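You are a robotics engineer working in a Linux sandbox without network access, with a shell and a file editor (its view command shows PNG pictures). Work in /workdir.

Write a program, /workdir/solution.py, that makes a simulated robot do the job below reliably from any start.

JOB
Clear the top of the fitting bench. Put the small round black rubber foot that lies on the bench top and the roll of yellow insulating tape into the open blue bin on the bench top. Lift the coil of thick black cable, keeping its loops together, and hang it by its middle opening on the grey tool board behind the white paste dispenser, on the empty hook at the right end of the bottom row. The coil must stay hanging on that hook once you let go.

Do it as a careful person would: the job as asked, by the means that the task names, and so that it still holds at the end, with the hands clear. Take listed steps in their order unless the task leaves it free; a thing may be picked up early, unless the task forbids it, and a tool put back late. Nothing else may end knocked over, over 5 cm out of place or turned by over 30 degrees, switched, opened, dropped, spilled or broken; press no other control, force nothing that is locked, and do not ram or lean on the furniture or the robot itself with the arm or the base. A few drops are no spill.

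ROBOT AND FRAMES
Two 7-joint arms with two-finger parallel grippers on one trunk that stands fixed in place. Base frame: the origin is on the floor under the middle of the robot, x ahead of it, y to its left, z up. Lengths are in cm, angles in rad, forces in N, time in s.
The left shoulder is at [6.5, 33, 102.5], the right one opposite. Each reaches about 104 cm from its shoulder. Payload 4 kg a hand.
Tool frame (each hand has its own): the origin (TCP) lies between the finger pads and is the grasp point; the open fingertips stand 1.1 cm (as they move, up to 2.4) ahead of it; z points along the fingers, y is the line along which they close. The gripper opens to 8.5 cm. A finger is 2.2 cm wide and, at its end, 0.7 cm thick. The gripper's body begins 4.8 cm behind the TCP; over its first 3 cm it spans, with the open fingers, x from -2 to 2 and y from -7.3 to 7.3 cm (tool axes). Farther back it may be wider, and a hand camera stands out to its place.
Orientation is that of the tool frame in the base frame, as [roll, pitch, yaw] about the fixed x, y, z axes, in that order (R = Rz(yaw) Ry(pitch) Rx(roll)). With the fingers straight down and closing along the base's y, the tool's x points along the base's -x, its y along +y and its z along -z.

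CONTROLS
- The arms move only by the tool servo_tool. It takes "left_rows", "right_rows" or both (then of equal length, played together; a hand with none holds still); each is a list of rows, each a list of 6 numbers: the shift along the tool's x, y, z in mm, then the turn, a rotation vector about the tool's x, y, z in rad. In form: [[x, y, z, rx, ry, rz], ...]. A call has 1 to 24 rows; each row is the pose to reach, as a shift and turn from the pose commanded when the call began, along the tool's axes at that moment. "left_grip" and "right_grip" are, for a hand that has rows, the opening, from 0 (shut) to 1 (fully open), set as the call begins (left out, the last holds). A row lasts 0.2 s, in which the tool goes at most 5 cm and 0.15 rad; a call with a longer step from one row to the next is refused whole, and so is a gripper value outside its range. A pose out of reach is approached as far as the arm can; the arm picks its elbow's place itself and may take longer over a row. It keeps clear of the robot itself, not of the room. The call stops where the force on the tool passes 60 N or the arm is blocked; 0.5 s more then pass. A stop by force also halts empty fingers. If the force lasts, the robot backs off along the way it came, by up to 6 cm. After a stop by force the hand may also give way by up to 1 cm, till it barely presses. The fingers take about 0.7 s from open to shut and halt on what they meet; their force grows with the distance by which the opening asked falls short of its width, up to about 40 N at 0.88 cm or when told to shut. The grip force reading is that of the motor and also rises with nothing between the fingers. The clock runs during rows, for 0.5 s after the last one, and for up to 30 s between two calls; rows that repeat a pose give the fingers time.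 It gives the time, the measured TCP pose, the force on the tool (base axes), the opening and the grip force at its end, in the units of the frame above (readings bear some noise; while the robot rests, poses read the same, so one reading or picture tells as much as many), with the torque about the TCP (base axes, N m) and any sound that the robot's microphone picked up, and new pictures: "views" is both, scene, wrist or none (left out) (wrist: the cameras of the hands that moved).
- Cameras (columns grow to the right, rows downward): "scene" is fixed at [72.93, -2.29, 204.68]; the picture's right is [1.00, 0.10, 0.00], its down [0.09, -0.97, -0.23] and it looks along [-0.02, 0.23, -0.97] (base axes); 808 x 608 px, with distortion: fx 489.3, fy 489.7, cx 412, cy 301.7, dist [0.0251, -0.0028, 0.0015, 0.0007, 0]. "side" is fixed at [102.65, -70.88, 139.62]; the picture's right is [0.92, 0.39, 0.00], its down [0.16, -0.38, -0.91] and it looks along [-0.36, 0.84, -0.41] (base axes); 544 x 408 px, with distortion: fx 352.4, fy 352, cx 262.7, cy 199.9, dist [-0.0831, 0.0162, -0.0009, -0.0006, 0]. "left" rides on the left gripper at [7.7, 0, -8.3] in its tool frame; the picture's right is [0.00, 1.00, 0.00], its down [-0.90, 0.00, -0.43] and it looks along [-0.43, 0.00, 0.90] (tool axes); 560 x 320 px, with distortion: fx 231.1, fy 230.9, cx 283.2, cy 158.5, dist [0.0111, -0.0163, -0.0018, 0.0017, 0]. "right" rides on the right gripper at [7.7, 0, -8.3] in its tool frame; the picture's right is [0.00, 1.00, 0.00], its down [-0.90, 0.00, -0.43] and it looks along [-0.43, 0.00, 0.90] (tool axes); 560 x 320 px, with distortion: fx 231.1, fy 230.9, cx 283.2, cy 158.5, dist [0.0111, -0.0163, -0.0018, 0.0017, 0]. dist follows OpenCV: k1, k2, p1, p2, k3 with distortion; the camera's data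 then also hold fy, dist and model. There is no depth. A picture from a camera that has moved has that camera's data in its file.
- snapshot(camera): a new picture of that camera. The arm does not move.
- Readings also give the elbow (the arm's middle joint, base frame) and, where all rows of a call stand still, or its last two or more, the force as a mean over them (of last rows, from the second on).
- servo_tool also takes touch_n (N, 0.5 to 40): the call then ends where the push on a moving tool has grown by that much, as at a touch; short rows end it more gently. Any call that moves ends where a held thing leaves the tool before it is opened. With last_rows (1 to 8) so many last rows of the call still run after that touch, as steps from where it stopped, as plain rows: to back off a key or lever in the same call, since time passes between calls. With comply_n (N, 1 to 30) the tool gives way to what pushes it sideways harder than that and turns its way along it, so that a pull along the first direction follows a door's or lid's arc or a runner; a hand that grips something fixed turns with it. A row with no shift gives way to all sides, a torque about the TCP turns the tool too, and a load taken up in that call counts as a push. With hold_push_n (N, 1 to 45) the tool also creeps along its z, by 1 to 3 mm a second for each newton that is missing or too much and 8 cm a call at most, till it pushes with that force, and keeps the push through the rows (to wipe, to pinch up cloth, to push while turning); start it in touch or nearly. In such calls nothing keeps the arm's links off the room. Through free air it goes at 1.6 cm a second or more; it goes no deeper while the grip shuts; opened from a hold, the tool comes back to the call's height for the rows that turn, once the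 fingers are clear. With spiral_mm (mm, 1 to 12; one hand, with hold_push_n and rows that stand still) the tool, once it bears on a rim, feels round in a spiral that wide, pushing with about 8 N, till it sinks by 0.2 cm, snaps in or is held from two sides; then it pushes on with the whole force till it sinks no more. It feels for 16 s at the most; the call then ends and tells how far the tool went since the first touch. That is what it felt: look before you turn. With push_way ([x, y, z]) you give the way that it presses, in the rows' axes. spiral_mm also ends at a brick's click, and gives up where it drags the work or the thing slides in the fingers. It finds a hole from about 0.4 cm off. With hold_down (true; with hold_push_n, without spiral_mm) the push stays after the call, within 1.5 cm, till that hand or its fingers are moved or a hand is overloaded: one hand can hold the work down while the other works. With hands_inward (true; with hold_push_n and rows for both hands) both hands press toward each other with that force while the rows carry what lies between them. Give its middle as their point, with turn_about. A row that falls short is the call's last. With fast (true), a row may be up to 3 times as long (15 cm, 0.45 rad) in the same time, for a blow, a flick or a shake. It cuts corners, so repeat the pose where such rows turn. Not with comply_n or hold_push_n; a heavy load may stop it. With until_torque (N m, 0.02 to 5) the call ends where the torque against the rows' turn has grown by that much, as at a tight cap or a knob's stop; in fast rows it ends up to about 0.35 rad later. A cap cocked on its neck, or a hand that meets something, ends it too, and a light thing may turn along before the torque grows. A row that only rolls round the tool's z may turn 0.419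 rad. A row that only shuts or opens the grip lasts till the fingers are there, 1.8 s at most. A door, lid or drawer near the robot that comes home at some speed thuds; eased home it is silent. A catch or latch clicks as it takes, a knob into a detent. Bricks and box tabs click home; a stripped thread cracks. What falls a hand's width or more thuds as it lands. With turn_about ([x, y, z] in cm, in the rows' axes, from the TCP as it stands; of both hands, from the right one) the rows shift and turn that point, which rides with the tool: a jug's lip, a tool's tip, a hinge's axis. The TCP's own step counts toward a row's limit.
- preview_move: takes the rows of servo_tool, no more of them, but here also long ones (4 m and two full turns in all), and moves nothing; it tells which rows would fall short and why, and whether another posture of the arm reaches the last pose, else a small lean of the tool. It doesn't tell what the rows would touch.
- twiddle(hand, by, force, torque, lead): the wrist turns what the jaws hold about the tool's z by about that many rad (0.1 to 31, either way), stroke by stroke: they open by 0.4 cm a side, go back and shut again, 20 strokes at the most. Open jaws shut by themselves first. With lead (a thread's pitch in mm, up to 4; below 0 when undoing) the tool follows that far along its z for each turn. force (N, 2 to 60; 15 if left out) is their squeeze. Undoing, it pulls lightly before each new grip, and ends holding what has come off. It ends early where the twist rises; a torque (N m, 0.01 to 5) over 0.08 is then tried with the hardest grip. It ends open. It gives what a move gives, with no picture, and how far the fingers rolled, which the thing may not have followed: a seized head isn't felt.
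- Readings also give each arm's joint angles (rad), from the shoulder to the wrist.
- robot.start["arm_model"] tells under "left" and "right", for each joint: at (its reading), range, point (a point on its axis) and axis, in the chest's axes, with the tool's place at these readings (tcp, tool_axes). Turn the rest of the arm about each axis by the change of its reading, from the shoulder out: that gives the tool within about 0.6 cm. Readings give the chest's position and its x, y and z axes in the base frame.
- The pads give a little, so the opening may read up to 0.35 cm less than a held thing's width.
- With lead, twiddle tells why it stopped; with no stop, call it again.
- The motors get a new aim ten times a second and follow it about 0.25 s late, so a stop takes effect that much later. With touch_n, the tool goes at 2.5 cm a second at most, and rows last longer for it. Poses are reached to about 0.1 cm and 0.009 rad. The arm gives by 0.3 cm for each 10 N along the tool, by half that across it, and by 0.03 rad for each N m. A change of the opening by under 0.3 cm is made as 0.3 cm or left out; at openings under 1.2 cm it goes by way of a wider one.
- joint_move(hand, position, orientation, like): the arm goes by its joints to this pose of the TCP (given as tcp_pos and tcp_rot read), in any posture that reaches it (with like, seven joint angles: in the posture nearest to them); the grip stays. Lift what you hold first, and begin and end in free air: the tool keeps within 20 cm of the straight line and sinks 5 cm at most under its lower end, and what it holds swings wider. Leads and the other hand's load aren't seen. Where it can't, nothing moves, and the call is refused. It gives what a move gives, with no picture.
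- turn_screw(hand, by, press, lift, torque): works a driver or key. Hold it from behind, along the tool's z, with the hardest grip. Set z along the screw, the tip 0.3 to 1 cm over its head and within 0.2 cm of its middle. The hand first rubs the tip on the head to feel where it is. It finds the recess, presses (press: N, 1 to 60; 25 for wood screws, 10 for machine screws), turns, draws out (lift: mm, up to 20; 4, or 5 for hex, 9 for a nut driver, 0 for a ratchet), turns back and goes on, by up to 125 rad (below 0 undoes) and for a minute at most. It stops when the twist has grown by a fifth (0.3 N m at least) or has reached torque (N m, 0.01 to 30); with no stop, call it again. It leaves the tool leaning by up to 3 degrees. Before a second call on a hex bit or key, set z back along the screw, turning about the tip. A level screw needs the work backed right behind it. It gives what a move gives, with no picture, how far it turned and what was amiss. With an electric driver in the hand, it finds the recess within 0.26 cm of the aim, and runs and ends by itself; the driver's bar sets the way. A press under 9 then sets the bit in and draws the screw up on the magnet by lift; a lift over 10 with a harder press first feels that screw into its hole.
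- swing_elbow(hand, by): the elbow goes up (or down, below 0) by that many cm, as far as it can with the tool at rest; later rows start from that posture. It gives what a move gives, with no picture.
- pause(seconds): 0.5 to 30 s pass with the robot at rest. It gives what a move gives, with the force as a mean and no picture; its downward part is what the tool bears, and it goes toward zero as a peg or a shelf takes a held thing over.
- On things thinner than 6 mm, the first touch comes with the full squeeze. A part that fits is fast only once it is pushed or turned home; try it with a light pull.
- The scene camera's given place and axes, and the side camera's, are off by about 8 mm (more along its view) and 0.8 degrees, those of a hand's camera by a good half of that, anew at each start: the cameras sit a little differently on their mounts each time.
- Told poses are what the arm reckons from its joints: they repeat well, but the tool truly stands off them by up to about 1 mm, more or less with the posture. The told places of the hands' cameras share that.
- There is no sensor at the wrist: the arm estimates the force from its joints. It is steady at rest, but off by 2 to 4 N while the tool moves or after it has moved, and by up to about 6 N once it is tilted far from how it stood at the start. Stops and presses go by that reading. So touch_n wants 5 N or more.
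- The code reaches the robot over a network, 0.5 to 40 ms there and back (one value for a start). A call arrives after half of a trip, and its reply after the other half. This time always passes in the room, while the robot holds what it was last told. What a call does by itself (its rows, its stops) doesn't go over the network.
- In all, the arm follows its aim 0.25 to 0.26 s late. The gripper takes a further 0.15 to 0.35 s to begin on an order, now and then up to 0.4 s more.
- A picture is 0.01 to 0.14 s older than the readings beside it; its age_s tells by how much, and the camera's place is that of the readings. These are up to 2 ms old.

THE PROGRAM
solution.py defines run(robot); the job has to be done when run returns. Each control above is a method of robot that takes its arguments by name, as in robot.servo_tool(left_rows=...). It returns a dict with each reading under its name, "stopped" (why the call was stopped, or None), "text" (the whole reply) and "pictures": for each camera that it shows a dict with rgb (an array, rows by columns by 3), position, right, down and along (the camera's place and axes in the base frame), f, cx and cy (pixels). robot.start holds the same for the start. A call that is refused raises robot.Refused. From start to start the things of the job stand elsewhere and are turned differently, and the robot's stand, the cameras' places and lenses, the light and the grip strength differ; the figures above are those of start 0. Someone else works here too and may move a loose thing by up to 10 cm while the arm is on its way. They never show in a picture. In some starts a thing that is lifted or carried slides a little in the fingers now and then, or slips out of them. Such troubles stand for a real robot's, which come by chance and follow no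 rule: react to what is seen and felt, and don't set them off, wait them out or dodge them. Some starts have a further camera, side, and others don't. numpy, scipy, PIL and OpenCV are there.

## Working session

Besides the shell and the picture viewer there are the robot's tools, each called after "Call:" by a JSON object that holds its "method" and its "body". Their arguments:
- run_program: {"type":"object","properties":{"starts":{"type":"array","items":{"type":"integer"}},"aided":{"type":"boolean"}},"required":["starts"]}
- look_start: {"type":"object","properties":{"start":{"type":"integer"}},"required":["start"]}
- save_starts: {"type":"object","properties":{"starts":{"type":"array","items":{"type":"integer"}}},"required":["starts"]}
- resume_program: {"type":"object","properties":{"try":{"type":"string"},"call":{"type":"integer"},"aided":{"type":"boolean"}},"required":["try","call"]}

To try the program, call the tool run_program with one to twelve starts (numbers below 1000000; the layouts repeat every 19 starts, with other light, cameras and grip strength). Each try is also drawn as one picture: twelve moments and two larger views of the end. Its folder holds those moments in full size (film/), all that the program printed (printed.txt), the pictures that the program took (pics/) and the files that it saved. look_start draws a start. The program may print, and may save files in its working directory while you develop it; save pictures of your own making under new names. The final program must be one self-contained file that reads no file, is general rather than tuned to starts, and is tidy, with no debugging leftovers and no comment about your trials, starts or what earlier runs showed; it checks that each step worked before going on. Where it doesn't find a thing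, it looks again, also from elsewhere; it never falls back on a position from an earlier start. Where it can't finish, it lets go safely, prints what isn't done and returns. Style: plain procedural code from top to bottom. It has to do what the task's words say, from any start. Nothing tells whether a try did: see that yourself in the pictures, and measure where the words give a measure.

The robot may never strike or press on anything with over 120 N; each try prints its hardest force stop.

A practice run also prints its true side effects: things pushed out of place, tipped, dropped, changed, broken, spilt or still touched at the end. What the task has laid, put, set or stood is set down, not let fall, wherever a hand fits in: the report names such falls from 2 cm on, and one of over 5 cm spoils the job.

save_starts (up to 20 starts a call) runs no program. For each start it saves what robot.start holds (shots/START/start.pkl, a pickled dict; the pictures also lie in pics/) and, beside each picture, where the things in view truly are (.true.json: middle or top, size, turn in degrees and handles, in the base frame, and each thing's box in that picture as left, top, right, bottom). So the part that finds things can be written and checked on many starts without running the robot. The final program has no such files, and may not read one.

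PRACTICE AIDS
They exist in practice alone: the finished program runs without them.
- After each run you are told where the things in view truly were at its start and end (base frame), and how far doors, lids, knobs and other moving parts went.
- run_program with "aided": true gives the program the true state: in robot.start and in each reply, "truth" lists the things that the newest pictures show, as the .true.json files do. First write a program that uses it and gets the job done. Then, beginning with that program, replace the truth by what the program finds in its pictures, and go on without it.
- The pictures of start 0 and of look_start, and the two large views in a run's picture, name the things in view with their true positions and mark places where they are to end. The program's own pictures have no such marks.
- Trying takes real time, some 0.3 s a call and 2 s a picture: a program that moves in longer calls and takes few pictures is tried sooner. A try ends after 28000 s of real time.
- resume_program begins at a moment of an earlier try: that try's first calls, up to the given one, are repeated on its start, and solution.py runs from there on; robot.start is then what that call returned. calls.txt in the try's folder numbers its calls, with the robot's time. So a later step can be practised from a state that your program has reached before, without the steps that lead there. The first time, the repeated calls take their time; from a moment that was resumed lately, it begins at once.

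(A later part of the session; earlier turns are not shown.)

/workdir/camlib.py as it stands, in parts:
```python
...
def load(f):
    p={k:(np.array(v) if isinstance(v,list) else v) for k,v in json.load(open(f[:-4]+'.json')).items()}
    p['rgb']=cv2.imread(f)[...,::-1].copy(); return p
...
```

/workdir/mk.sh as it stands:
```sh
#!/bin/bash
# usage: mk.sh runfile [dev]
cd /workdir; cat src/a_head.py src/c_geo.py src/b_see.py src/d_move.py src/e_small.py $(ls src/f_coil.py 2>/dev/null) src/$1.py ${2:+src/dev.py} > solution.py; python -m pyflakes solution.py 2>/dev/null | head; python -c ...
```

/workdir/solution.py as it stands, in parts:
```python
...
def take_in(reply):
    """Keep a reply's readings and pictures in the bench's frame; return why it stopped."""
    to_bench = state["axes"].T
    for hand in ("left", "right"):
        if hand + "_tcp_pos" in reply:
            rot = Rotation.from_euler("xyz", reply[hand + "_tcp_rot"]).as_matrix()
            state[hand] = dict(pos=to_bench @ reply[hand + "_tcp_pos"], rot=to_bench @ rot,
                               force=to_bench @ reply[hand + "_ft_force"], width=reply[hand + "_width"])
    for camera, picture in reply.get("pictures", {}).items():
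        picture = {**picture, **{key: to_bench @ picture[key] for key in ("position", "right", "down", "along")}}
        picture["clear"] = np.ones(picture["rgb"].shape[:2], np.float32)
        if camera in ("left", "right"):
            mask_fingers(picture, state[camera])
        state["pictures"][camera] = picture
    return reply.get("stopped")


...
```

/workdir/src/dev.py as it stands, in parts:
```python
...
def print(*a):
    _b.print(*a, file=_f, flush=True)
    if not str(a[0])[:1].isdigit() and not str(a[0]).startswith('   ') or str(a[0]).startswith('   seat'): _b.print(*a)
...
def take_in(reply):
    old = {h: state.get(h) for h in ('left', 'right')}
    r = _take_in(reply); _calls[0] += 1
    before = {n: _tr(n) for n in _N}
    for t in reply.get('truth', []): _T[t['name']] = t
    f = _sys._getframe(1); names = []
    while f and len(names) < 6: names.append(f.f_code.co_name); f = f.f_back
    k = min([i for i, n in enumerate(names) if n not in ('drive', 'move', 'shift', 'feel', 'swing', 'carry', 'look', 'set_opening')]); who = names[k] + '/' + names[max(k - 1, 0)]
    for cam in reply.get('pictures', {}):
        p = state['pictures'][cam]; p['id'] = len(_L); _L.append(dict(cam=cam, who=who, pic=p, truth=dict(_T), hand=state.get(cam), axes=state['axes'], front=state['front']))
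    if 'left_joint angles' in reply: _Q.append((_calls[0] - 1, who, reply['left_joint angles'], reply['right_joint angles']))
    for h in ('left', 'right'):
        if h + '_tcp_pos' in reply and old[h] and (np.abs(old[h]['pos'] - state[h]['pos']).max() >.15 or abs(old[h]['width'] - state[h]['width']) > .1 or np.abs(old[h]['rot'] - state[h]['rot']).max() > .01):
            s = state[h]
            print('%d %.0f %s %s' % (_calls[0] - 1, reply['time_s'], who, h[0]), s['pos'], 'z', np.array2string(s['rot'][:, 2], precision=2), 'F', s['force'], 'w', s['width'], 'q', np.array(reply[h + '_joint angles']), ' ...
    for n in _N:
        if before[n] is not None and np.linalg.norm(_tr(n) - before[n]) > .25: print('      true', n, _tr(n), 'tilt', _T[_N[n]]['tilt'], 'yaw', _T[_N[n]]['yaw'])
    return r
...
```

Call:
{"method": "run_program", "body": {"starts": [20,21,22,23,27,28,30,31,32,34,35,36], "aided": true}}

```text
start 20: the program crashed; ended at 0 s after 0 calls; force stops 0; side effects: none; picture: runs/028_start20/film.png
truly, at the start (base frame, cm): rubber foot middle [72.8, 4.9, 78.8], turned -70.0 degrees; parts bin middle [88.6, -2.0, 82.8], turned 45.0 degrees; insulating tape middle [52.0, 23.7, 78.9], turned 45.0 degrees; tied cable coil middle [39.7, 45.8, 81.2], turned -55.0 degrees; bottom right middle tool board hook top [91.1, 77.8, 117.7], turned -45.0 degrees; paste dispenser lever middle [50.1, 64.3, 116.5], turned to -0.0 degrees (shut 0.0, open 70.0); paste dispenser ram middle [45.6, 66.8, 100.0], slid to -0.0 (shut 0.0, open 6.0)
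truly, at the end (base frame, cm): rubber foot middle [72.8, 4.9, 78.8], turned -70.0 degrees; parts bin middle [88.6, -2.0, 82.8], turned 45.0 degrees; insulating tape middle [52.0, 23.7, 78.9], turned 45.0 degrees; tied cable coil middle [39.7, 45.8, 81.2], turned -55.0 degrees; bottom right middle tool board hook top [91.1, 77.8, 117.7], turned -45.0 degrees; paste dispenser lever middle [50.1, 64.3, 116.5], turned to -0.0 degrees (shut 0.0, open 70.0); paste dispenser ram middle [45.6, 66.8, 100.0], slid to -0.0 (shut 0.0, open 6.0)
truly, parts that move: paste dispenser lever turns from 0 (shut) to 70 (open) degrees: -0 at the start, -0 to -0 on the way, -0 at the end; paste dispenser ram slides from 0 (shut) to 60 (open) mm: -0 at the start, -0 to -0 on the way, -0 at the end
Traceback (most recent call last):
  File "solution.py", line 921, in run
    _run2(robot); take_in(robot.pause(seconds=1))
    ~~~~~^^^^^^^
  File "solution.py", line 908, in run
    try: _run(robot)
         ~~~~^^^^^^^
  File "solution.py", line 848, in run
    if not set_frame(robot):
           ~~~~~~~~~^^^^^^^
  File "solution.py", line 837, in set_frame
    take_in(robot.start)
    ~~~~~~~^^^^^^^^^^^^^
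  File "solution.py", line 889, in take_in
    p = state['pictures'][cam]; p['id'] = len(_L); _L.append(dict(cam=cam, who=who, pic=p, truth=dict(_T), hand=state.get(cam), axes=state['axes'], front=state['front']))
                                                                                                                                                          ~~~~~^^^^^^^^^
KeyError: 'front'

start 21: the program crashed; ended at 0 s after 0 calls; force stops 0; side effects: none; picture: runs/028_start21/film.png
truly, at the start (base frame, cm): rubber foot middle [64.1, 8.2, 78.8], turned 151.0 degrees; parts bin middle [88.6, -2.0, 82.8], turned 45.0 degrees; insulating tape middle [58.5, 22.3, 78.9], turned -13.0 degrees; tied cable coil middle [43.2, 40.3, 81.2], turned 43.0 degrees; bottom right middle tool board hook top [91.1, 77.8, 117.7], turned -45.0 degrees; paste dispenser lever middle [50.1, 64.3, 116.5], turned to -0.0 degrees (shut 0.0, open 70.0); paste dispenser ram middle [45.6, 66.8, 100.0], slid to -0.0 (shut 0.0, open 6.0)
truly, at the end (base frame, cm): rubber foot middle [64.1, 8.2, 78.8], turned 151.0 degrees; parts bin middle [88.6, -2.0, 82.8], turned 45.0 degrees; insulating tape middle [58.5, 22.3, 78.9], turned -13.0 degrees; tied cable coil middle [43.2, 40.3, 81.2], turned 43.0 degrees; bottom right middle tool board hook top [91.1, 77.8, 117.7], turned -45.0 degrees; paste dispenser lever middle [50.1, 64.3, 116.5], turned to -0.0 degrees (shut 0.0, open 70.0); paste dispenser ram middle [45.6, 66.8, 100.0], slid to -0.0 (shut 0.0, open 6.0)
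truly, parts that move: paste dispenser lever turns from 0 (shut) to 70 (open) degrees: -0 at the start, -0 to -0 on the way, -0 at the end; paste dispenser ram slides from 0 (shut) to 60 (open) mm: -0 at the start, -0 to -0 on the way, -0 at the end
Traceback (most recent call last):
  File "solution.py", line 921, in run
    _run2(robot); take_in(robot.pause(seconds=1))
    ~~~~~^^^^^^^
  File "solution.py", line 908, in run
    try: _run(robot)
         ~~~~^^^^^^^
  File "solution.py", line 848, in run
    if not set_frame(robot):
           ~~~~~~~~~^^^^^^^
  File "solution.py", line 837, in set_frame
    take_in(robot.start)
    ~~~~~~~^^^^^^^^^^^^^
  File "solution.py", line 889, in take_in
    p = state['pictures'][cam]; p['id'] = len(_L); _L.append(dict(cam=cam, who=who, pic=p, truth=dict(_T), hand=state.get(cam), axes=state['axes'], front=state['front']))
                                                                                                                                                          ~~~~~^^^^^^^^^
KeyError: 'front'

start 22: the program crashed; ended at 0 s after 0 calls; force stops 0; side effects: none; picture: runs/028_start22/film.png
truly, at the start (base frame, cm): rubber foot middle [61.9, 11.5, 78.8], turned -33.0 degrees; parts bin middle [88.6, -2.0, 82.8], turned 45.0 degrees; insulating tape middle [57.7, 18.2, 78.9], turned 86.0 degrees; tied cable coil middle [46.3, 41.2, 81.2], turned -129.0 degrees; bottom right middle tool board hook top [91.1, 77.8, 117.7], turned -45.0 degrees; paste dispenser lever middle [50.1, 64.3, 116.5], turned to -0.0 degrees (shut 0.0, open 70.0); paste dispenser ram middle [45.6, 66.8, 100.0], slid to -0.0 (shut 0.0, open 6.0)
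truly, at the end (base frame, cm): rubber foot middle [61.9, 11.5, 78.8], turned -33.0 degrees; parts bin middle [88.6, -2.0, 82.8], turned 45.0 degrees; insulating tape middle [57.7, 18.2, 78.9], turned 86.0 degrees; tied cable coil middle [46.3, 41.2, 81.2], turned -129.0 degrees; bottom right middle tool board hook top [91.1, 77.8, 117.7], turned -45.0 degrees; paste dispenser lever middle [50.1, 64.3, 116.5], turned to -0.0 degrees (shut 0.0, open 70.0); paste dispenser ram middle [45.6, 66.8, 100.0], slid to -0.0 (shut 0.0, open 6.0)
truly, parts that move: paste dispenser lever turns from 0 (shut) to 70 (open) degrees: -0 at the start, -0 to -0 on the way, -0 at the end; paste dispenser ram slides from 0 (shut) to 60 (open) mm: -0 at the start, -0 to -0 on the way, -0 at the end
Traceback (most recent call last):
  File "solution.py", line 921, in run
    _run2(robot); take_in(robot.pause(seconds=1))
    ~~~~~^^^^^^^
  File "solution.py", line 908, in run
    try: _run(robot)
         ~~~~^^^^^^^
  File "solution.py", line 848, in run
    if not set_frame(robot):
           ~~~~~~~~~^^^^^^^
  File "solution.py", line 837, in set_frame
    take_in(robot.start)
    ~~~~~~~^^^^^^^^^^^^^
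  File "solution.py", line 889, in take_in
    p = state['pictures'][cam]; p['id'] = len(_L); _L.append(dict(cam=cam, who=who, pic=p, truth=dict(_T), hand=state.get(cam), axes=state['axes'], front=state['front']))
                                                                                                                                                          ~~~~~^^^^^^^^^
KeyError: 'front'

start 23: the program crashed; ended at 0 s after 0 calls; force stops 0; side effects: none; picture: runs/028_start23/film.png
truly, at the start (base frame, cm): rubber foot middle [60.5, 13.1, 78.8], turned 49.0 degrees; parts bin middle [88.6, -2.0, 82.8], turned 45.0 degrees; insulating tape middle [55.7, 19.7, 78.9], turned 171.0 degrees; tied cable coil middle [50.1, 43.3, 81.2], turned 127.0 degrees; bottom right middle tool board hook top [91.1, 77.8, 117.7], turned -45.0 degrees; paste dispenser lever middle [50.1, 64.3, 116.5], turned to -0.0 degrees (shut 0.0, open 70.0); paste dispenser ram middle [45.6, 66.8, 100.0], slid to -0.0 (shut 0.0, open 6.0)
truly, at the end (base frame, cm): rubber foot middle [60.5, 13.1, 78.8], turned 49.0 degrees; parts bin middle [88.6, -2.0, 82.8], turned 45.0 degrees; insulating tape middle [55.7, 19.7, 78.9], turned 171.0 degrees; tied cable coil middle [50.1, 43.3, 81.2], turned 127.0 degrees; bottom right middle tool board hook top [91.1, 77.8, 117.7], turned -45.0 degrees; paste dispenser lever middle [50.1, 64.3, 116.5], turned to -0.0 degrees (shut 0.0, open 70.0); paste dispenser ram middle [45.6, 66.8, 100.0], slid to -0.0 (shut 0.0, open 6.0)
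truly, parts that move: paste dispenser lever turns from 0 (shut) to 70 (open) degrees: -0 at the start, -0 to -0 on the way, -0 at the end; paste dispenser ram slides from 0 (shut) to 60 (open) mm: -0 at the start, -0 to -0 on the way, -0 at the end
Traceback (most recent call last):
  File "solution.py", line 921, in run
    _run2(robot); take_in(robot.pause(seconds=1))
    ~~~~~^^^^^^^
  File "solution.py", line 908, in run
    try: _run(robot)
         ~~~~^^^^^^^
  File "solution.py", line 848, in run
    if not set_frame(robot):
           ~~~~~~~~~^^^^^^^
  File "solution.py", line 837, in set_frame
    take_in(robot.start)
    ~~~~~~~^^^^^^^^^^^^^
  File "solution.py", line 889, in take_in
    p = state['pictures'][cam]; p['id'] = len(_L); _L.append(dict(cam=cam, who=who, pic=p, truth=dict(_T), hand=state.get(cam), axes=state['axes'], front=state['front']))
                                                                                                                                                          ~~~~~^^^^^^^^^
KeyError: 'front'

start 27: the program crashed; ended at 0 s after 0 calls; force stops 0; side effects: none; picture: runs/028_start27/film.png
truly, at the start (base frame, cm): rubber foot middle [65.4, 7.4, 78.8], turned -113.0 degrees; parts bin middle [88.6, -2.0, 82.8], turned 45.0 degrees; insulating tape middle [54.0, 23.3, 78.9], turned 126.0 degrees; tied cable coil middle [43.0, 43.9, 81.2], turned 107.0 degrees; bottom right middle tool board hook top [91.1, 77.8, 117.7], turned -45.0 degrees; paste dispenser lever middle [50.1, 64.3, 116.5], turned to -0.0 degrees (shut 0.0, open 70.0); paste dispenser ram middle [45.6, 66.8, 100.0], slid to -0.0 (shut 0.0, open 6.0)
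truly, at the end (base frame, cm): rubber foot middle [65.4, 7.4, 78.8], turned -113.0 degrees; parts bin middle [88.6, -2.0, 82.8], turned 45.0 degrees; insulating tape middle [54.0, 23.3, 78.9], turned 126.0 degrees; tied cable coil middle [43.0, 43.9, 81.2], turned 107.0 degrees; bottom right middle tool board hook top [91.1, 77.8, 117.7], turned -45.0 degrees; paste dispenser lever middle [50.1, 64.3, 116.5], turned to -0.0 degrees (shut 0.0, open 70.0); paste dispenser ram middle [45.6, 66.8, 100.0], slid to -0.0 (shut 0.0, open 6.0)
truly, parts that move: paste dispenser lever turns from 0 (shut) to 70 (open) degrees: -0 at the start, -0 to -0 on the way, -0 at the end; paste dispenser ram slides from 0 (shut) to 60 (open) mm: -0 at the start, -0 to -0 on the way, -0 at the end
Traceback (most recent call last):
  File "solution.py", line 921, in run
    _run2(robot); take_in(robot.pause(seconds=1))
    ~~~~~^^^^^^^
  File "solution.py", line 908, in run
    try: _run(robot)
         ~~~~^^^^^^^
  File "solution.py", line 848, in run
    if not set_frame(robot):
           ~~~~~~~~~^^^^^^^
  File "solution.py", line 837, in set_frame
    take_in(robot.start)
    ~~~~~~~^^^^^^^^^^^^^
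  File "solution.py", line 889, in take_in
    p = state['pictures'][cam]; p['id'] = len(_L); _L.append(dict(cam=cam, who=who, pic=p, truth=dict(_T), hand=state.get(cam), axes=state['axes'], front=state['front']))
                                                                                                                                                          ~~~~~^^^^^^^^^
KeyError: 'front'

start 28: the program crashed; ended at 0 s after 0 calls; force stops 0; side effects: none; picture: runs/028_start28/film.png
truly, at the start (base frame, cm): rubber foot middle [68.3, 4.4, 78.8], turned -51.0 degrees; parts bin middle [88.6, -2.0, 82.8], turned 45.0 degrees; insulating tape middle [54.0, 23.1, 78.9], turned -31.0 degrees; tied cable coil middle [42.6, 43.7, 81.2], turned -27.0 degrees; bottom right middle tool board hook top [91.1, 77.8, 117.7], turned -45.0 degrees; paste dispenser lever middle [50.1, 64.3, 116.5], turned to -0.0 degrees (shut 0.0, open 70.0); paste dispenser ram middle [45.6, 66.8, 100.0], slid to -0.0 (shut 0.0, open 6.0)
truly, at the end (base frame, cm): rubber foot middle [68.3, 4.4, 78.8], turned -51.0 degrees; parts bin middle [88.6, -2.0, 82.8], turned 45.0 degrees; insulating tape middle [54.0, 23.1, 78.9], turned -31.0 degrees; tied cable coil middle [42.6, 43.7, 81.2], turned -27.0 degrees; bottom right middle tool board hook top [91.1, 77.8, 117.7], turned -45.0 degrees; paste dispenser lever middle [50.1, 64.3, 116.5], turned to -0.0 degrees (shut 0.0, open 70.0); paste dispenser ram middle [45.6, 66.8, 100.0], slid to -0.0 (shut 0.0, open 6.0)
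truly, parts that move: paste dispenser lever turns from 0 (shut) to 70 (open) degrees: -0 at the start, -0 to -0 on the way, -0 at the end; paste dispenser ram slides from 0 (shut) to 60 (open) mm: -0 at the start, -0 to -0 on the way, -0 at the end
Traceback (most recent call last):
  File "solution.py", line 921, in run
    _run2(robot); take_in(robot.pause(seconds=1))
    ~~~~~^^^^^^^
  File "solution.py", line 908, in run
    try: _run(robot)
         ~~~~^^^^^^^
  File "solution.py", line 848, in run
    if not set_frame(robot):
           ~~~~~~~~~^^^^^^^
  File "solution.py", line 837, in set_frame
    take_in(robot.start)
    ~~~~~~~^^^^^^^^^^^^^
  File "solution.py", line 889, in take_in
    p = state['pictures'][cam]; p['id'] = len(_L); _L.append(dict(cam=cam, who=who, pic=p, truth=dict(_T), hand=state.get(cam), axes=state['axes'], front=state['front']))
                                                                                                                                                          ~~~~~^^^^^^^^^
KeyError: 'front'

start 30: the program crashed; ended at 0 s after 0 calls; force stops 0; side effects: none; picture: runs/028_start30/film.png
truly, at the start (base frame, cm): rubber foot middle [62.4, 11.7, 78.8], turned 32.0 degrees; parts bin middle [88.6, -2.0, 82.8], turned 45.0 degrees; insulating tape middle [59.0, 22.3, 78.9], turned 136.0 degrees; tied cable coil middle [44.1, 42.7, 81.2], turned 135.0 degrees; bottom right middle tool board hook top [91.1, 77.8, 117.7], turned -45.0 degrees; paste dispenser lever middle [50.1, 64.3, 116.5], turned to -0.0 degrees (shut 0.0, open 70.0); paste dispenser ram middle [45.6, 66.8, 100.0], slid to -0.0 (shut 0.0, open 6.0)
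truly, at the end (base frame, cm): rubber foot middle [62.4, 11.7, 78.8], turned 32.0 degrees; parts bin middle [88.6, -2.0, 82.8], turned 45.0 degrees; insulating tape middle [59.0, 22.3, 78.9], turned 136.0 degrees; tied cable coil middle [44.1, 42.7, 81.2], turned 135.0 degrees; bottom right middle tool board hook top [91.1, 77.8, 117.7], turned -45.0 degrees; paste dispenser lever middle [50.1, 64.3, 116.5], turned to -0.0 degrees (shut 0.0, open 70.0); paste dispenser ram middle [45.6, 66.8, 100.0], slid to -0.0 (shut 0.0, open 6.0)
truly, parts that move: paste dispenser lever turns from 0 (shut) to 70 (open) degrees: -0 at the start, -0 to -0 on the way, -0 at the end; paste dispenser ram slides from 0 (shut) to 60 (open) mm: -0 at the start, -0 to -0 on the way, -0 at the end
Traceback (most recent call last):
  File "solution.py", line 921, in run
    _run2(robot); take_in(robot.pause(seconds=1))
    ~~~~~^^^^^^^
  File "solution.py", line 908, in run
    try: _run(robot)
         ~~~~^^^^^^^
  File "solution.py", line 848, in run
    if not set_frame(robot):
           ~~~~~~~~~^^^^^^^
  File "solution.py", line 837, in set_frame
    take_in(robot.start)
    ~~~~~~~^^^^^^^^^^^^^
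  File "solution.py", line 889, in take_in
    p = state['pictures'][cam]; p['id'] = len(_L); _L.append(dict(cam=cam, who=who, pic=p, truth=dict(_T), hand=state.get(cam), axes=state['axes'], front=state['front']))
                                                                                                                                                          ~~~~~^^^^^^^^^
KeyError: 'front'

start 31: the program crashed; ended at 0 s after 0 calls; force stops 0; side effects: none; picture: runs/028_start31/film.png
truly, at the start (base frame, cm): rubber foot middle [57.3, 25.4, 78.8], turned 145.0 degrees; parts bin middle [92.1, -5.5, 82.8], turned 45.0 degrees; insulating tape middle [69.7, 4.4, 78.9], turned 58.0 degrees; tied cable coil middle [47.6, 39.1, 81.2], turned 135.0 degrees; bottom right middle tool board hook top [94.7, 74.2, 117.7], turned -45.0 degrees; paste dispenser lever middle [53.7, 60.7, 116.5], turned to -0.0 degrees (shut 0.0, open 70.0); paste dispenser ram middle [49.2, 63.3, 100.0], slid to -0.0 (shut 0.0, open 6.0)
truly, at the end (base frame, cm): rubber foot middle [57.3, 25.4, 78.8], turned 145.0 degrees; parts bin middle [92.1, -5.5, 82.8], turned 45.0 degrees; insulating tape middle [69.7, 4.4, 78.9], turned 58.0 degrees; tied cable coil middle [47.6, 39.1, 81.2], turned 135.0 degrees; bottom right middle tool board hook top [94.7, 74.2, 117.7], turned -45.0 degrees; paste dispenser lever middle [53.7, 60.7, 116.5], turned to -0.0 degrees (shut 0.0, open 70.0); paste dispenser ram middle [49.2, 63.3, 100.0], slid to -0.0 (shut 0.0, open 6.0)
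truly, parts that move: paste dispenser lever turns from 0 (shut) to 70 (open) degrees: -0 at the start, -0 to -0 on the way, -0 at the end; paste dispenser ram slides from 0 (shut) to 60 (open) mm: -0 at the start, -0 to -0 on the way, -0 at the end
Traceback (most recent call last):
  File "solution.py", line 921, in run
    _run2(robot); take_in(robot.pause(seconds=1))
    ~~~~~^^^^^^^
  File "solution.py", line 908, in run
    try: _run(robot)
         ~~~~^^^^^^^
  File "solution.py", line 848, in run
    if not set_frame(robot):
           ~~~~~~~~~^^^^^^^
  File "solution.py", line 837, in set_frame
    take_in(robot.start)
    ~~~~~~~^^^^^^^^^^^^^
  File "solution.py", line 889, in take_in
    p = state['pictures'][cam]; p['id'] = len(_L); _L.append(dict(cam=cam, who=who, pic=p, truth=dict(_T), hand=state.get(cam), axes=state['axes'], front=state['front']))
                                                                                                                                                          ~~~~~^^^^^^^^^
KeyError: 'front'

start 32: the program crashed; ended at 0 s after 0 calls; force stops 0; side effects: none; picture: runs/028_start32/film.png
truly, at the start (base frame, cm): rubber foot middle [67.0, 8.3, 78.8], turned 111.0 degrees; parts bin middle [88.6, -2.0, 82.8], turned 45.0 degrees; insulating tape middle [52.0, 23.7, 78.9], turned 45.0 degrees; tied cable coil middle [46.7, 42.9, 81.2], turned -42.0 degrees; bottom right middle tool board hook top [91.1, 77.8, 117.7], turned -45.0 degrees; paste dispenser lever middle [50.1, 64.3, 116.5], turned to -0.0 degrees (shut 0.0, open 70.0); paste dispenser ram middle [45.6, 66.8, 100.0], slid to -0.0 (shut 0.0, open 6.0)
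truly, at the end (base frame, cm): rubber foot middle [67.0, 8.3, 78.8], turned 111.0 degrees; parts bin middle [88.6, -2.0, 82.8], turned 45.0 degrees; insulating tape middle [52.0, 23.7, 78.9], turned 45.0 degrees; tied cable coil middle [46.7, 42.9, 81.2], turned -42.0 degrees; bottom right middle tool board hook top [91.1, 77.8, 117.7], turned -45.0 degrees; paste dispenser lever middle [50.1, 64.3, 116.5], turned to -0.0 degrees (shut 0.0, open 70.0); paste dispenser ram middle [45.6, 66.8, 100.0], slid to -0.0 (shut 0.0, open 6.0)
truly, parts that move: paste dispenser lever turns from 0 (shut) to 70 (open) degrees: -0 at the start, -0 to -0 on the way, -0 at the end; paste dispenser ram slides from 0 (shut) to 60 (open) mm: -0 at the start, -0 to -0 on the way, -0 at the end
Traceback (most recent call last):
  File "solution.py", line 921, in run
    _run2(robot); take_in(robot.pause(seconds=1))
    ~~~~~^^^^^^^
  File "solution.py", line 908, in run
    try: _run(robot)
         ~~~~^^^^^^^
  File "solution.py", line 848, in run
    if not set_frame(robot):
           ~~~~~~~~~^^^^^^^
  File "solution.py", line 837, in set_frame
    take_in(robot.start)
    ~~~~~~~^^^^^^^^^^^^^
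  File "solution.py", line 889, in take_in
    p = state['pictures'][cam]; p['id'] = len(_L); _L.append(dict(cam=cam, who=who, pic=p, truth=dict(_T), hand=state.get(cam), axes=state['axes'], front=state['front']))
                                                                                                                                                          ~~~~~^^^^^^^^^
KeyError: 'front'

start 34: the program crashed; ended at 0 s after 0 calls; force stops 0; side effects: none; picture: runs/028_start34/film.png
truly, at the start (base frame, cm): rubber foot middle [69.9, 8.1, 78.8], turned 106.0 degrees; parts bin middle [88.6, -2.0, 82.8], turned 45.0 degrees; insulating tape middle [52.0, 23.7, 78.9], turned 45.0 degrees; tied cable coil middle [44.1, 42.7, 81.2], turned 135.0 degrees; bottom right middle tool board hook top [91.1, 77.8, 117.7], turned -45.0 degrees; paste dispenser lever middle [50.1, 64.3, 116.5], turned to -0.0 degrees (shut 0.0, open 70.0); paste dispenser ram middle [45.6, 66.8, 100.0], slid to -0.0 (shut 0.0, open 6.0)
truly, at the end (base frame, cm): rubber foot middle [69.9, 8.1, 78.8], turned 106.0 degrees; parts bin middle [88.6, -2.0, 82.8], turned 45.0 degrees; insulating tape middle [52.0, 23.7, 78.9], turned 45.0 degrees; tied cable coil middle [44.1, 42.7, 81.2], turned 135.0 degrees; bottom right middle tool board hook top [91.1, 77.8, 117.7], turned -45.0 degrees; paste dispenser lever middle [50.1, 64.3, 116.5], turned to -0.0 degrees (shut 0.0, open 70.0); paste dispenser ram middle [45.6, 66.8, 100.0], slid to -0.0 (shut 0.0, open 6.0)
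truly, parts that move: paste dispenser lever turns from 0 (shut) to 70 (open) degrees: -0 at the start, -0 to -0 on the way, -0 at the end; paste dispenser ram slides from 0 (shut) to 60 (open) mm: -0 at the start, -0 to -0 on the way, -0 at the end
Traceback (most recent call last):
  File "solution.py", line 921, in run
    _run2(robot); take_in(robot.pause(seconds=1))
    ~~~~~^^^^^^^
  File "solution.py", line 908, in run
    try: _run(robot)
         ~~~~^^^^^^^
  File "solution.py", line 848, in run
    if not set_frame(robot):
           ~~~~~~~~~^^^^^^^
  File "solution.py", line 837, in set_frame
    take_in(robot.start)
    ~~~~~~~^^^^^^^^^^^^^
  File "solution.py", line 889, in take_in
    p = state['pictures'][cam]; p['id'] = len(_L); _L.append(dict(cam=cam, who=who, pic=p, truth=dict(_T), hand=state.get(cam), axes=state['axes'], front=state['front']))
                                                                                                                                                          ~~~~~^^^^^^^^^
KeyError: 'front'

start 35: the program crashed; ended at 0 s after 0 calls; force stops 0; side effects: none; picture: runs/028_start35/film.png
truly, at the start (base frame, cm): rubber foot middle [54.9, 17.8, 78.8], turned 31.0 degrees; parts bin middle [85.0, 1.6, 82.8], turned 45.0 degrees; insulating tape middle [52.3, 28.8, 78.9], turned 67.0 degrees; tied cable coil middle [54.7, 53.7, 81.2], turned 47.0 degrees; bottom right middle tool board hook top [87.6, 81.3, 117.7], turned -45.0 degrees; paste dispenser lever middle [46.6, 67.8, 116.5], turned to -0.0 degrees (shut 0.0, open 70.0)
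truly, at the end (base frame, cm): rubber foot middle [54.9, 17.8, 78.8], turned 31.0 degrees; parts bin middle [85.0, 1.6, 82.8], turned 45.0 degrees; insulating tape middle [52.3, 28.8, 78.9], turned 67.0 degrees; tied cable coil middle [54.7, 53.7, 81.2], turned 47.0 degrees; bottom right middle tool board hook top [87.6, 81.3, 117.7], turned -45.0 degrees; paste dispenser lever middle [46.6, 67.8, 116.5], turned to -0.0 degrees (shut 0.0, open 70.0)
truly, parts that move: paste dispenser lever turns from 0 (shut) to 70 (open) degrees: -0 at the start, -0 to -0 on the way, -0 at the end
Traceback (most recent call last):
  File "solution.py", line 921, in run
    _run2(robot); take_in(robot.pause(seconds=1))
    ~~~~~^^^^^^^
  File "solution.py", line 908, in run
    try: _run(robot)
         ~~~~^^^^^^^
  File "solution.py", line 848, in run
    if not set_frame(robot):
           ~~~~~~~~~^^^^^^^
  File "solution.py", line 837, in set_frame
    take_in(robot.start)
    ~~~~~~~^^^^^^^^^^^^^
  File "solution.py", line 889, in take_in
    p = state['pictures'][cam]; p['id'] = len(_L); _L.append(dict(cam=cam, who=who, pic=p, truth=dict(_T), hand=state.get(cam), axes=state['axes'], front=state['front']))
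                                                                                                                                                          ~~~~~^^^^^^^^^
KeyError: 'front'

start 36: the program crashed; ended at 0 s after 0 calls; force stops 0; side effects: none; picture: runs/028_start36/film.png
truly, at the start (base frame, cm): rubber foot middle [62.3, 14.1, 78.8], turned 127.0 degrees; parts bin middle [88.6, -2.0, 82.8], turned 45.0 degrees; insulating tape middle [50.5, 22.8, 78.9], turned -43.0 degrees; tied cable coil middle [44.9, 41.4, 81.2], turned -47.0 degrees; bottom right middle tool board hook top [91.1, 77.8, 117.7], turned -45.0 degrees; paste dispenser lever middle [50.1, 64.3, 116.5], turned to -0.0 degrees (shut 0.0, open 70.0); paste dispenser ram middle [45.6, 66.8, 100.0], slid to -0.0 (shut 0.0, open 6.0)
truly, at the end (base frame, cm): rubber foot middle [62.3, 14.1, 78.8], turned 127.0 degrees; parts bin middle [88.6, -2.0, 82.8], turned 45.0 degrees; insulating tape middle [50.5, 22.8, 78.9], turned -43.0 degrees; tied cable coil middle [44.9, 41.4, 81.2], turned -47.0 degrees; bottom right middle tool board hook top [91.1, 77.8, 117.7], turned -45.0 degrees; paste dispenser lever middle [50.1, 64.3, 116.5], turned to -0.0 degrees (shut 0.0, open 70.0); paste dispenser ram middle [45.6, 66.8, 100.0], slid to -0.0 (shut 0.0, open 6.0)
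truly, parts that move: paste dispenser lever turns from 0 (shut) to 70 (open) degrees: -0 at the start, -0 to -0 on the way, -0 at the end; paste dispenser ram slides from 0 (shut) to 60 (open) mm: -0 at the start, -0 to -0 on the way, -0 at the end
Traceback (most recent call last):
  File "solution.py", line 921, in run
    _run2(robot); take_in(robot.pause(seconds=1))
    ~~~~~^^^^^^^
  File "solution.py", line 908, in run
    try: _run(robot)
         ~~~~^^^^^^^
  File "solution.py", line 848, in run
    if not set_frame(robot):
           ~~~~~~~~~^^^^^^^
  File "solution.py", line 837, in set_frame
    take_in(robot.start)
    ~~~~~~~^^^^^^^^^^^^^
  File "solution.py", line 889, in take_in
    p = state['pictures'][cam]; p['id'] = len(_L); _L.append(dict(cam=cam, who=who, pic=p, truth=dict(_T), hand=state.get(cam), axes=state['axes'], front=state['front']))
                                                                                                                                                          ~~~~~^^^^^^^^^
KeyError: 'front'
```

```bash
cd /workdir; sed -i "s/front=state\['front'\]))/front=state.get('front')))/" src/dev.py
cat > smoke.py <<'E'
# kinematic stand-in for the robot: start pictures only, every move arrives; catches plain coding errors
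import pickle, sys, runpy, numpy as np, os
from scipy.spatial.transform import Rotation as R
class Stop(BaseException): pass
class Robot:
    class Refused(Exception): pass
    def __init__(s, n):
        s.start = pickle.load(open(f'/workdir/shots/{n}/start.pkl', 'rb')); s.now = {k: v for k, v in s.start.items() if k != 'pictures'}; s.n = 0
    def reply(s, **k):
        s.n += 1
        return {**s.now, 'stopped': None, 'pictures': {}, **k}
    def snapshot(s, camera): return s.reply(pictures={camera: s.start['pictures'][camera]})
    def joint_move(s, hand, position, orientation, like):
        s.now[hand + '_tcp_pos'] = position; s.now[hand + '_tcp_rot'] = orientation; return s.reply()
    def pause(s, seconds): return s.reply()
    def servo_tool(s, **k):
        for h in ('left', 'right'):
            if h + '_rows' in k:
                r = np.array(k[h + '_rows'][-1]); rot = R.from_euler('xyz', s.now[h + '_tcp_rot'])
                s.now[h + '_tcp_pos'] = list(s.now[h + '_tcp_pos'] + rot.apply(r[:3] / 10)); s.now[h + '_tcp_rot'] = list((rot * R.from_rotvec(r[3:])).as_euler('xyz'))
                if h + '_grip' in k: s.now[h + '_width'] = 8.5 * k[h + '_grip']
        return s.reply()
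os.makedirs('/tmp/smoke', exist_ok=True); os.chdir('/tmp/smoke')
r = Robot(sys.argv[1] if len(sys.argv) > 1 else 0); runpy.run_path('/workdir/solution.py')['run'](r); print('calls', r.n)
E
./mk.sh z_main dev; rm -f trace.txt; time python smoke.py 0
```

```text
foot: the fingers have missed the foot
foot: the fingers have missed the foot
foot: the fingers have missed the foot
foot: the fingers have missed the foot
foot: the fingers have missed the foot
foot: the fingers have missed the foot
foot: the fingers have missed the foot
foot: the fingers have missed the foot
foot: the fingers have missed the foot
foot: the fingers have missed the foot
foot: the fingers have missed the foot
foot: the fingers have missed the foot
foot: the fingers have missed the foot
foot: the fingers have missed the foot
foot: the fingers have missed the foot
tape: the fingers have missed the tape
tape: the fingers have missed the tape
tape: the fingers have missed the tape
tape: the fingers have missed the tape
tape: the fingers have missed the tape
tape: the fingers have missed the tape
tape: the fingers have missed the tape
tape: the fingers have missed the tape
tape: the fingers have missed the tape
tape: the fingers have missed the tape
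tape: the fingers have missed the tape
tape: the fingers have missed the tape
tape: the fingers have missed the tape
tape: the fingers have missed the tape
tape: the fingers have missed the tape
Not done: the foot would not go into the bin; the tape would not go into the bin; the hook is not to be seen
calls 480
real	0m13.291s
user	0m12.921s
sys	0m0.536s
```

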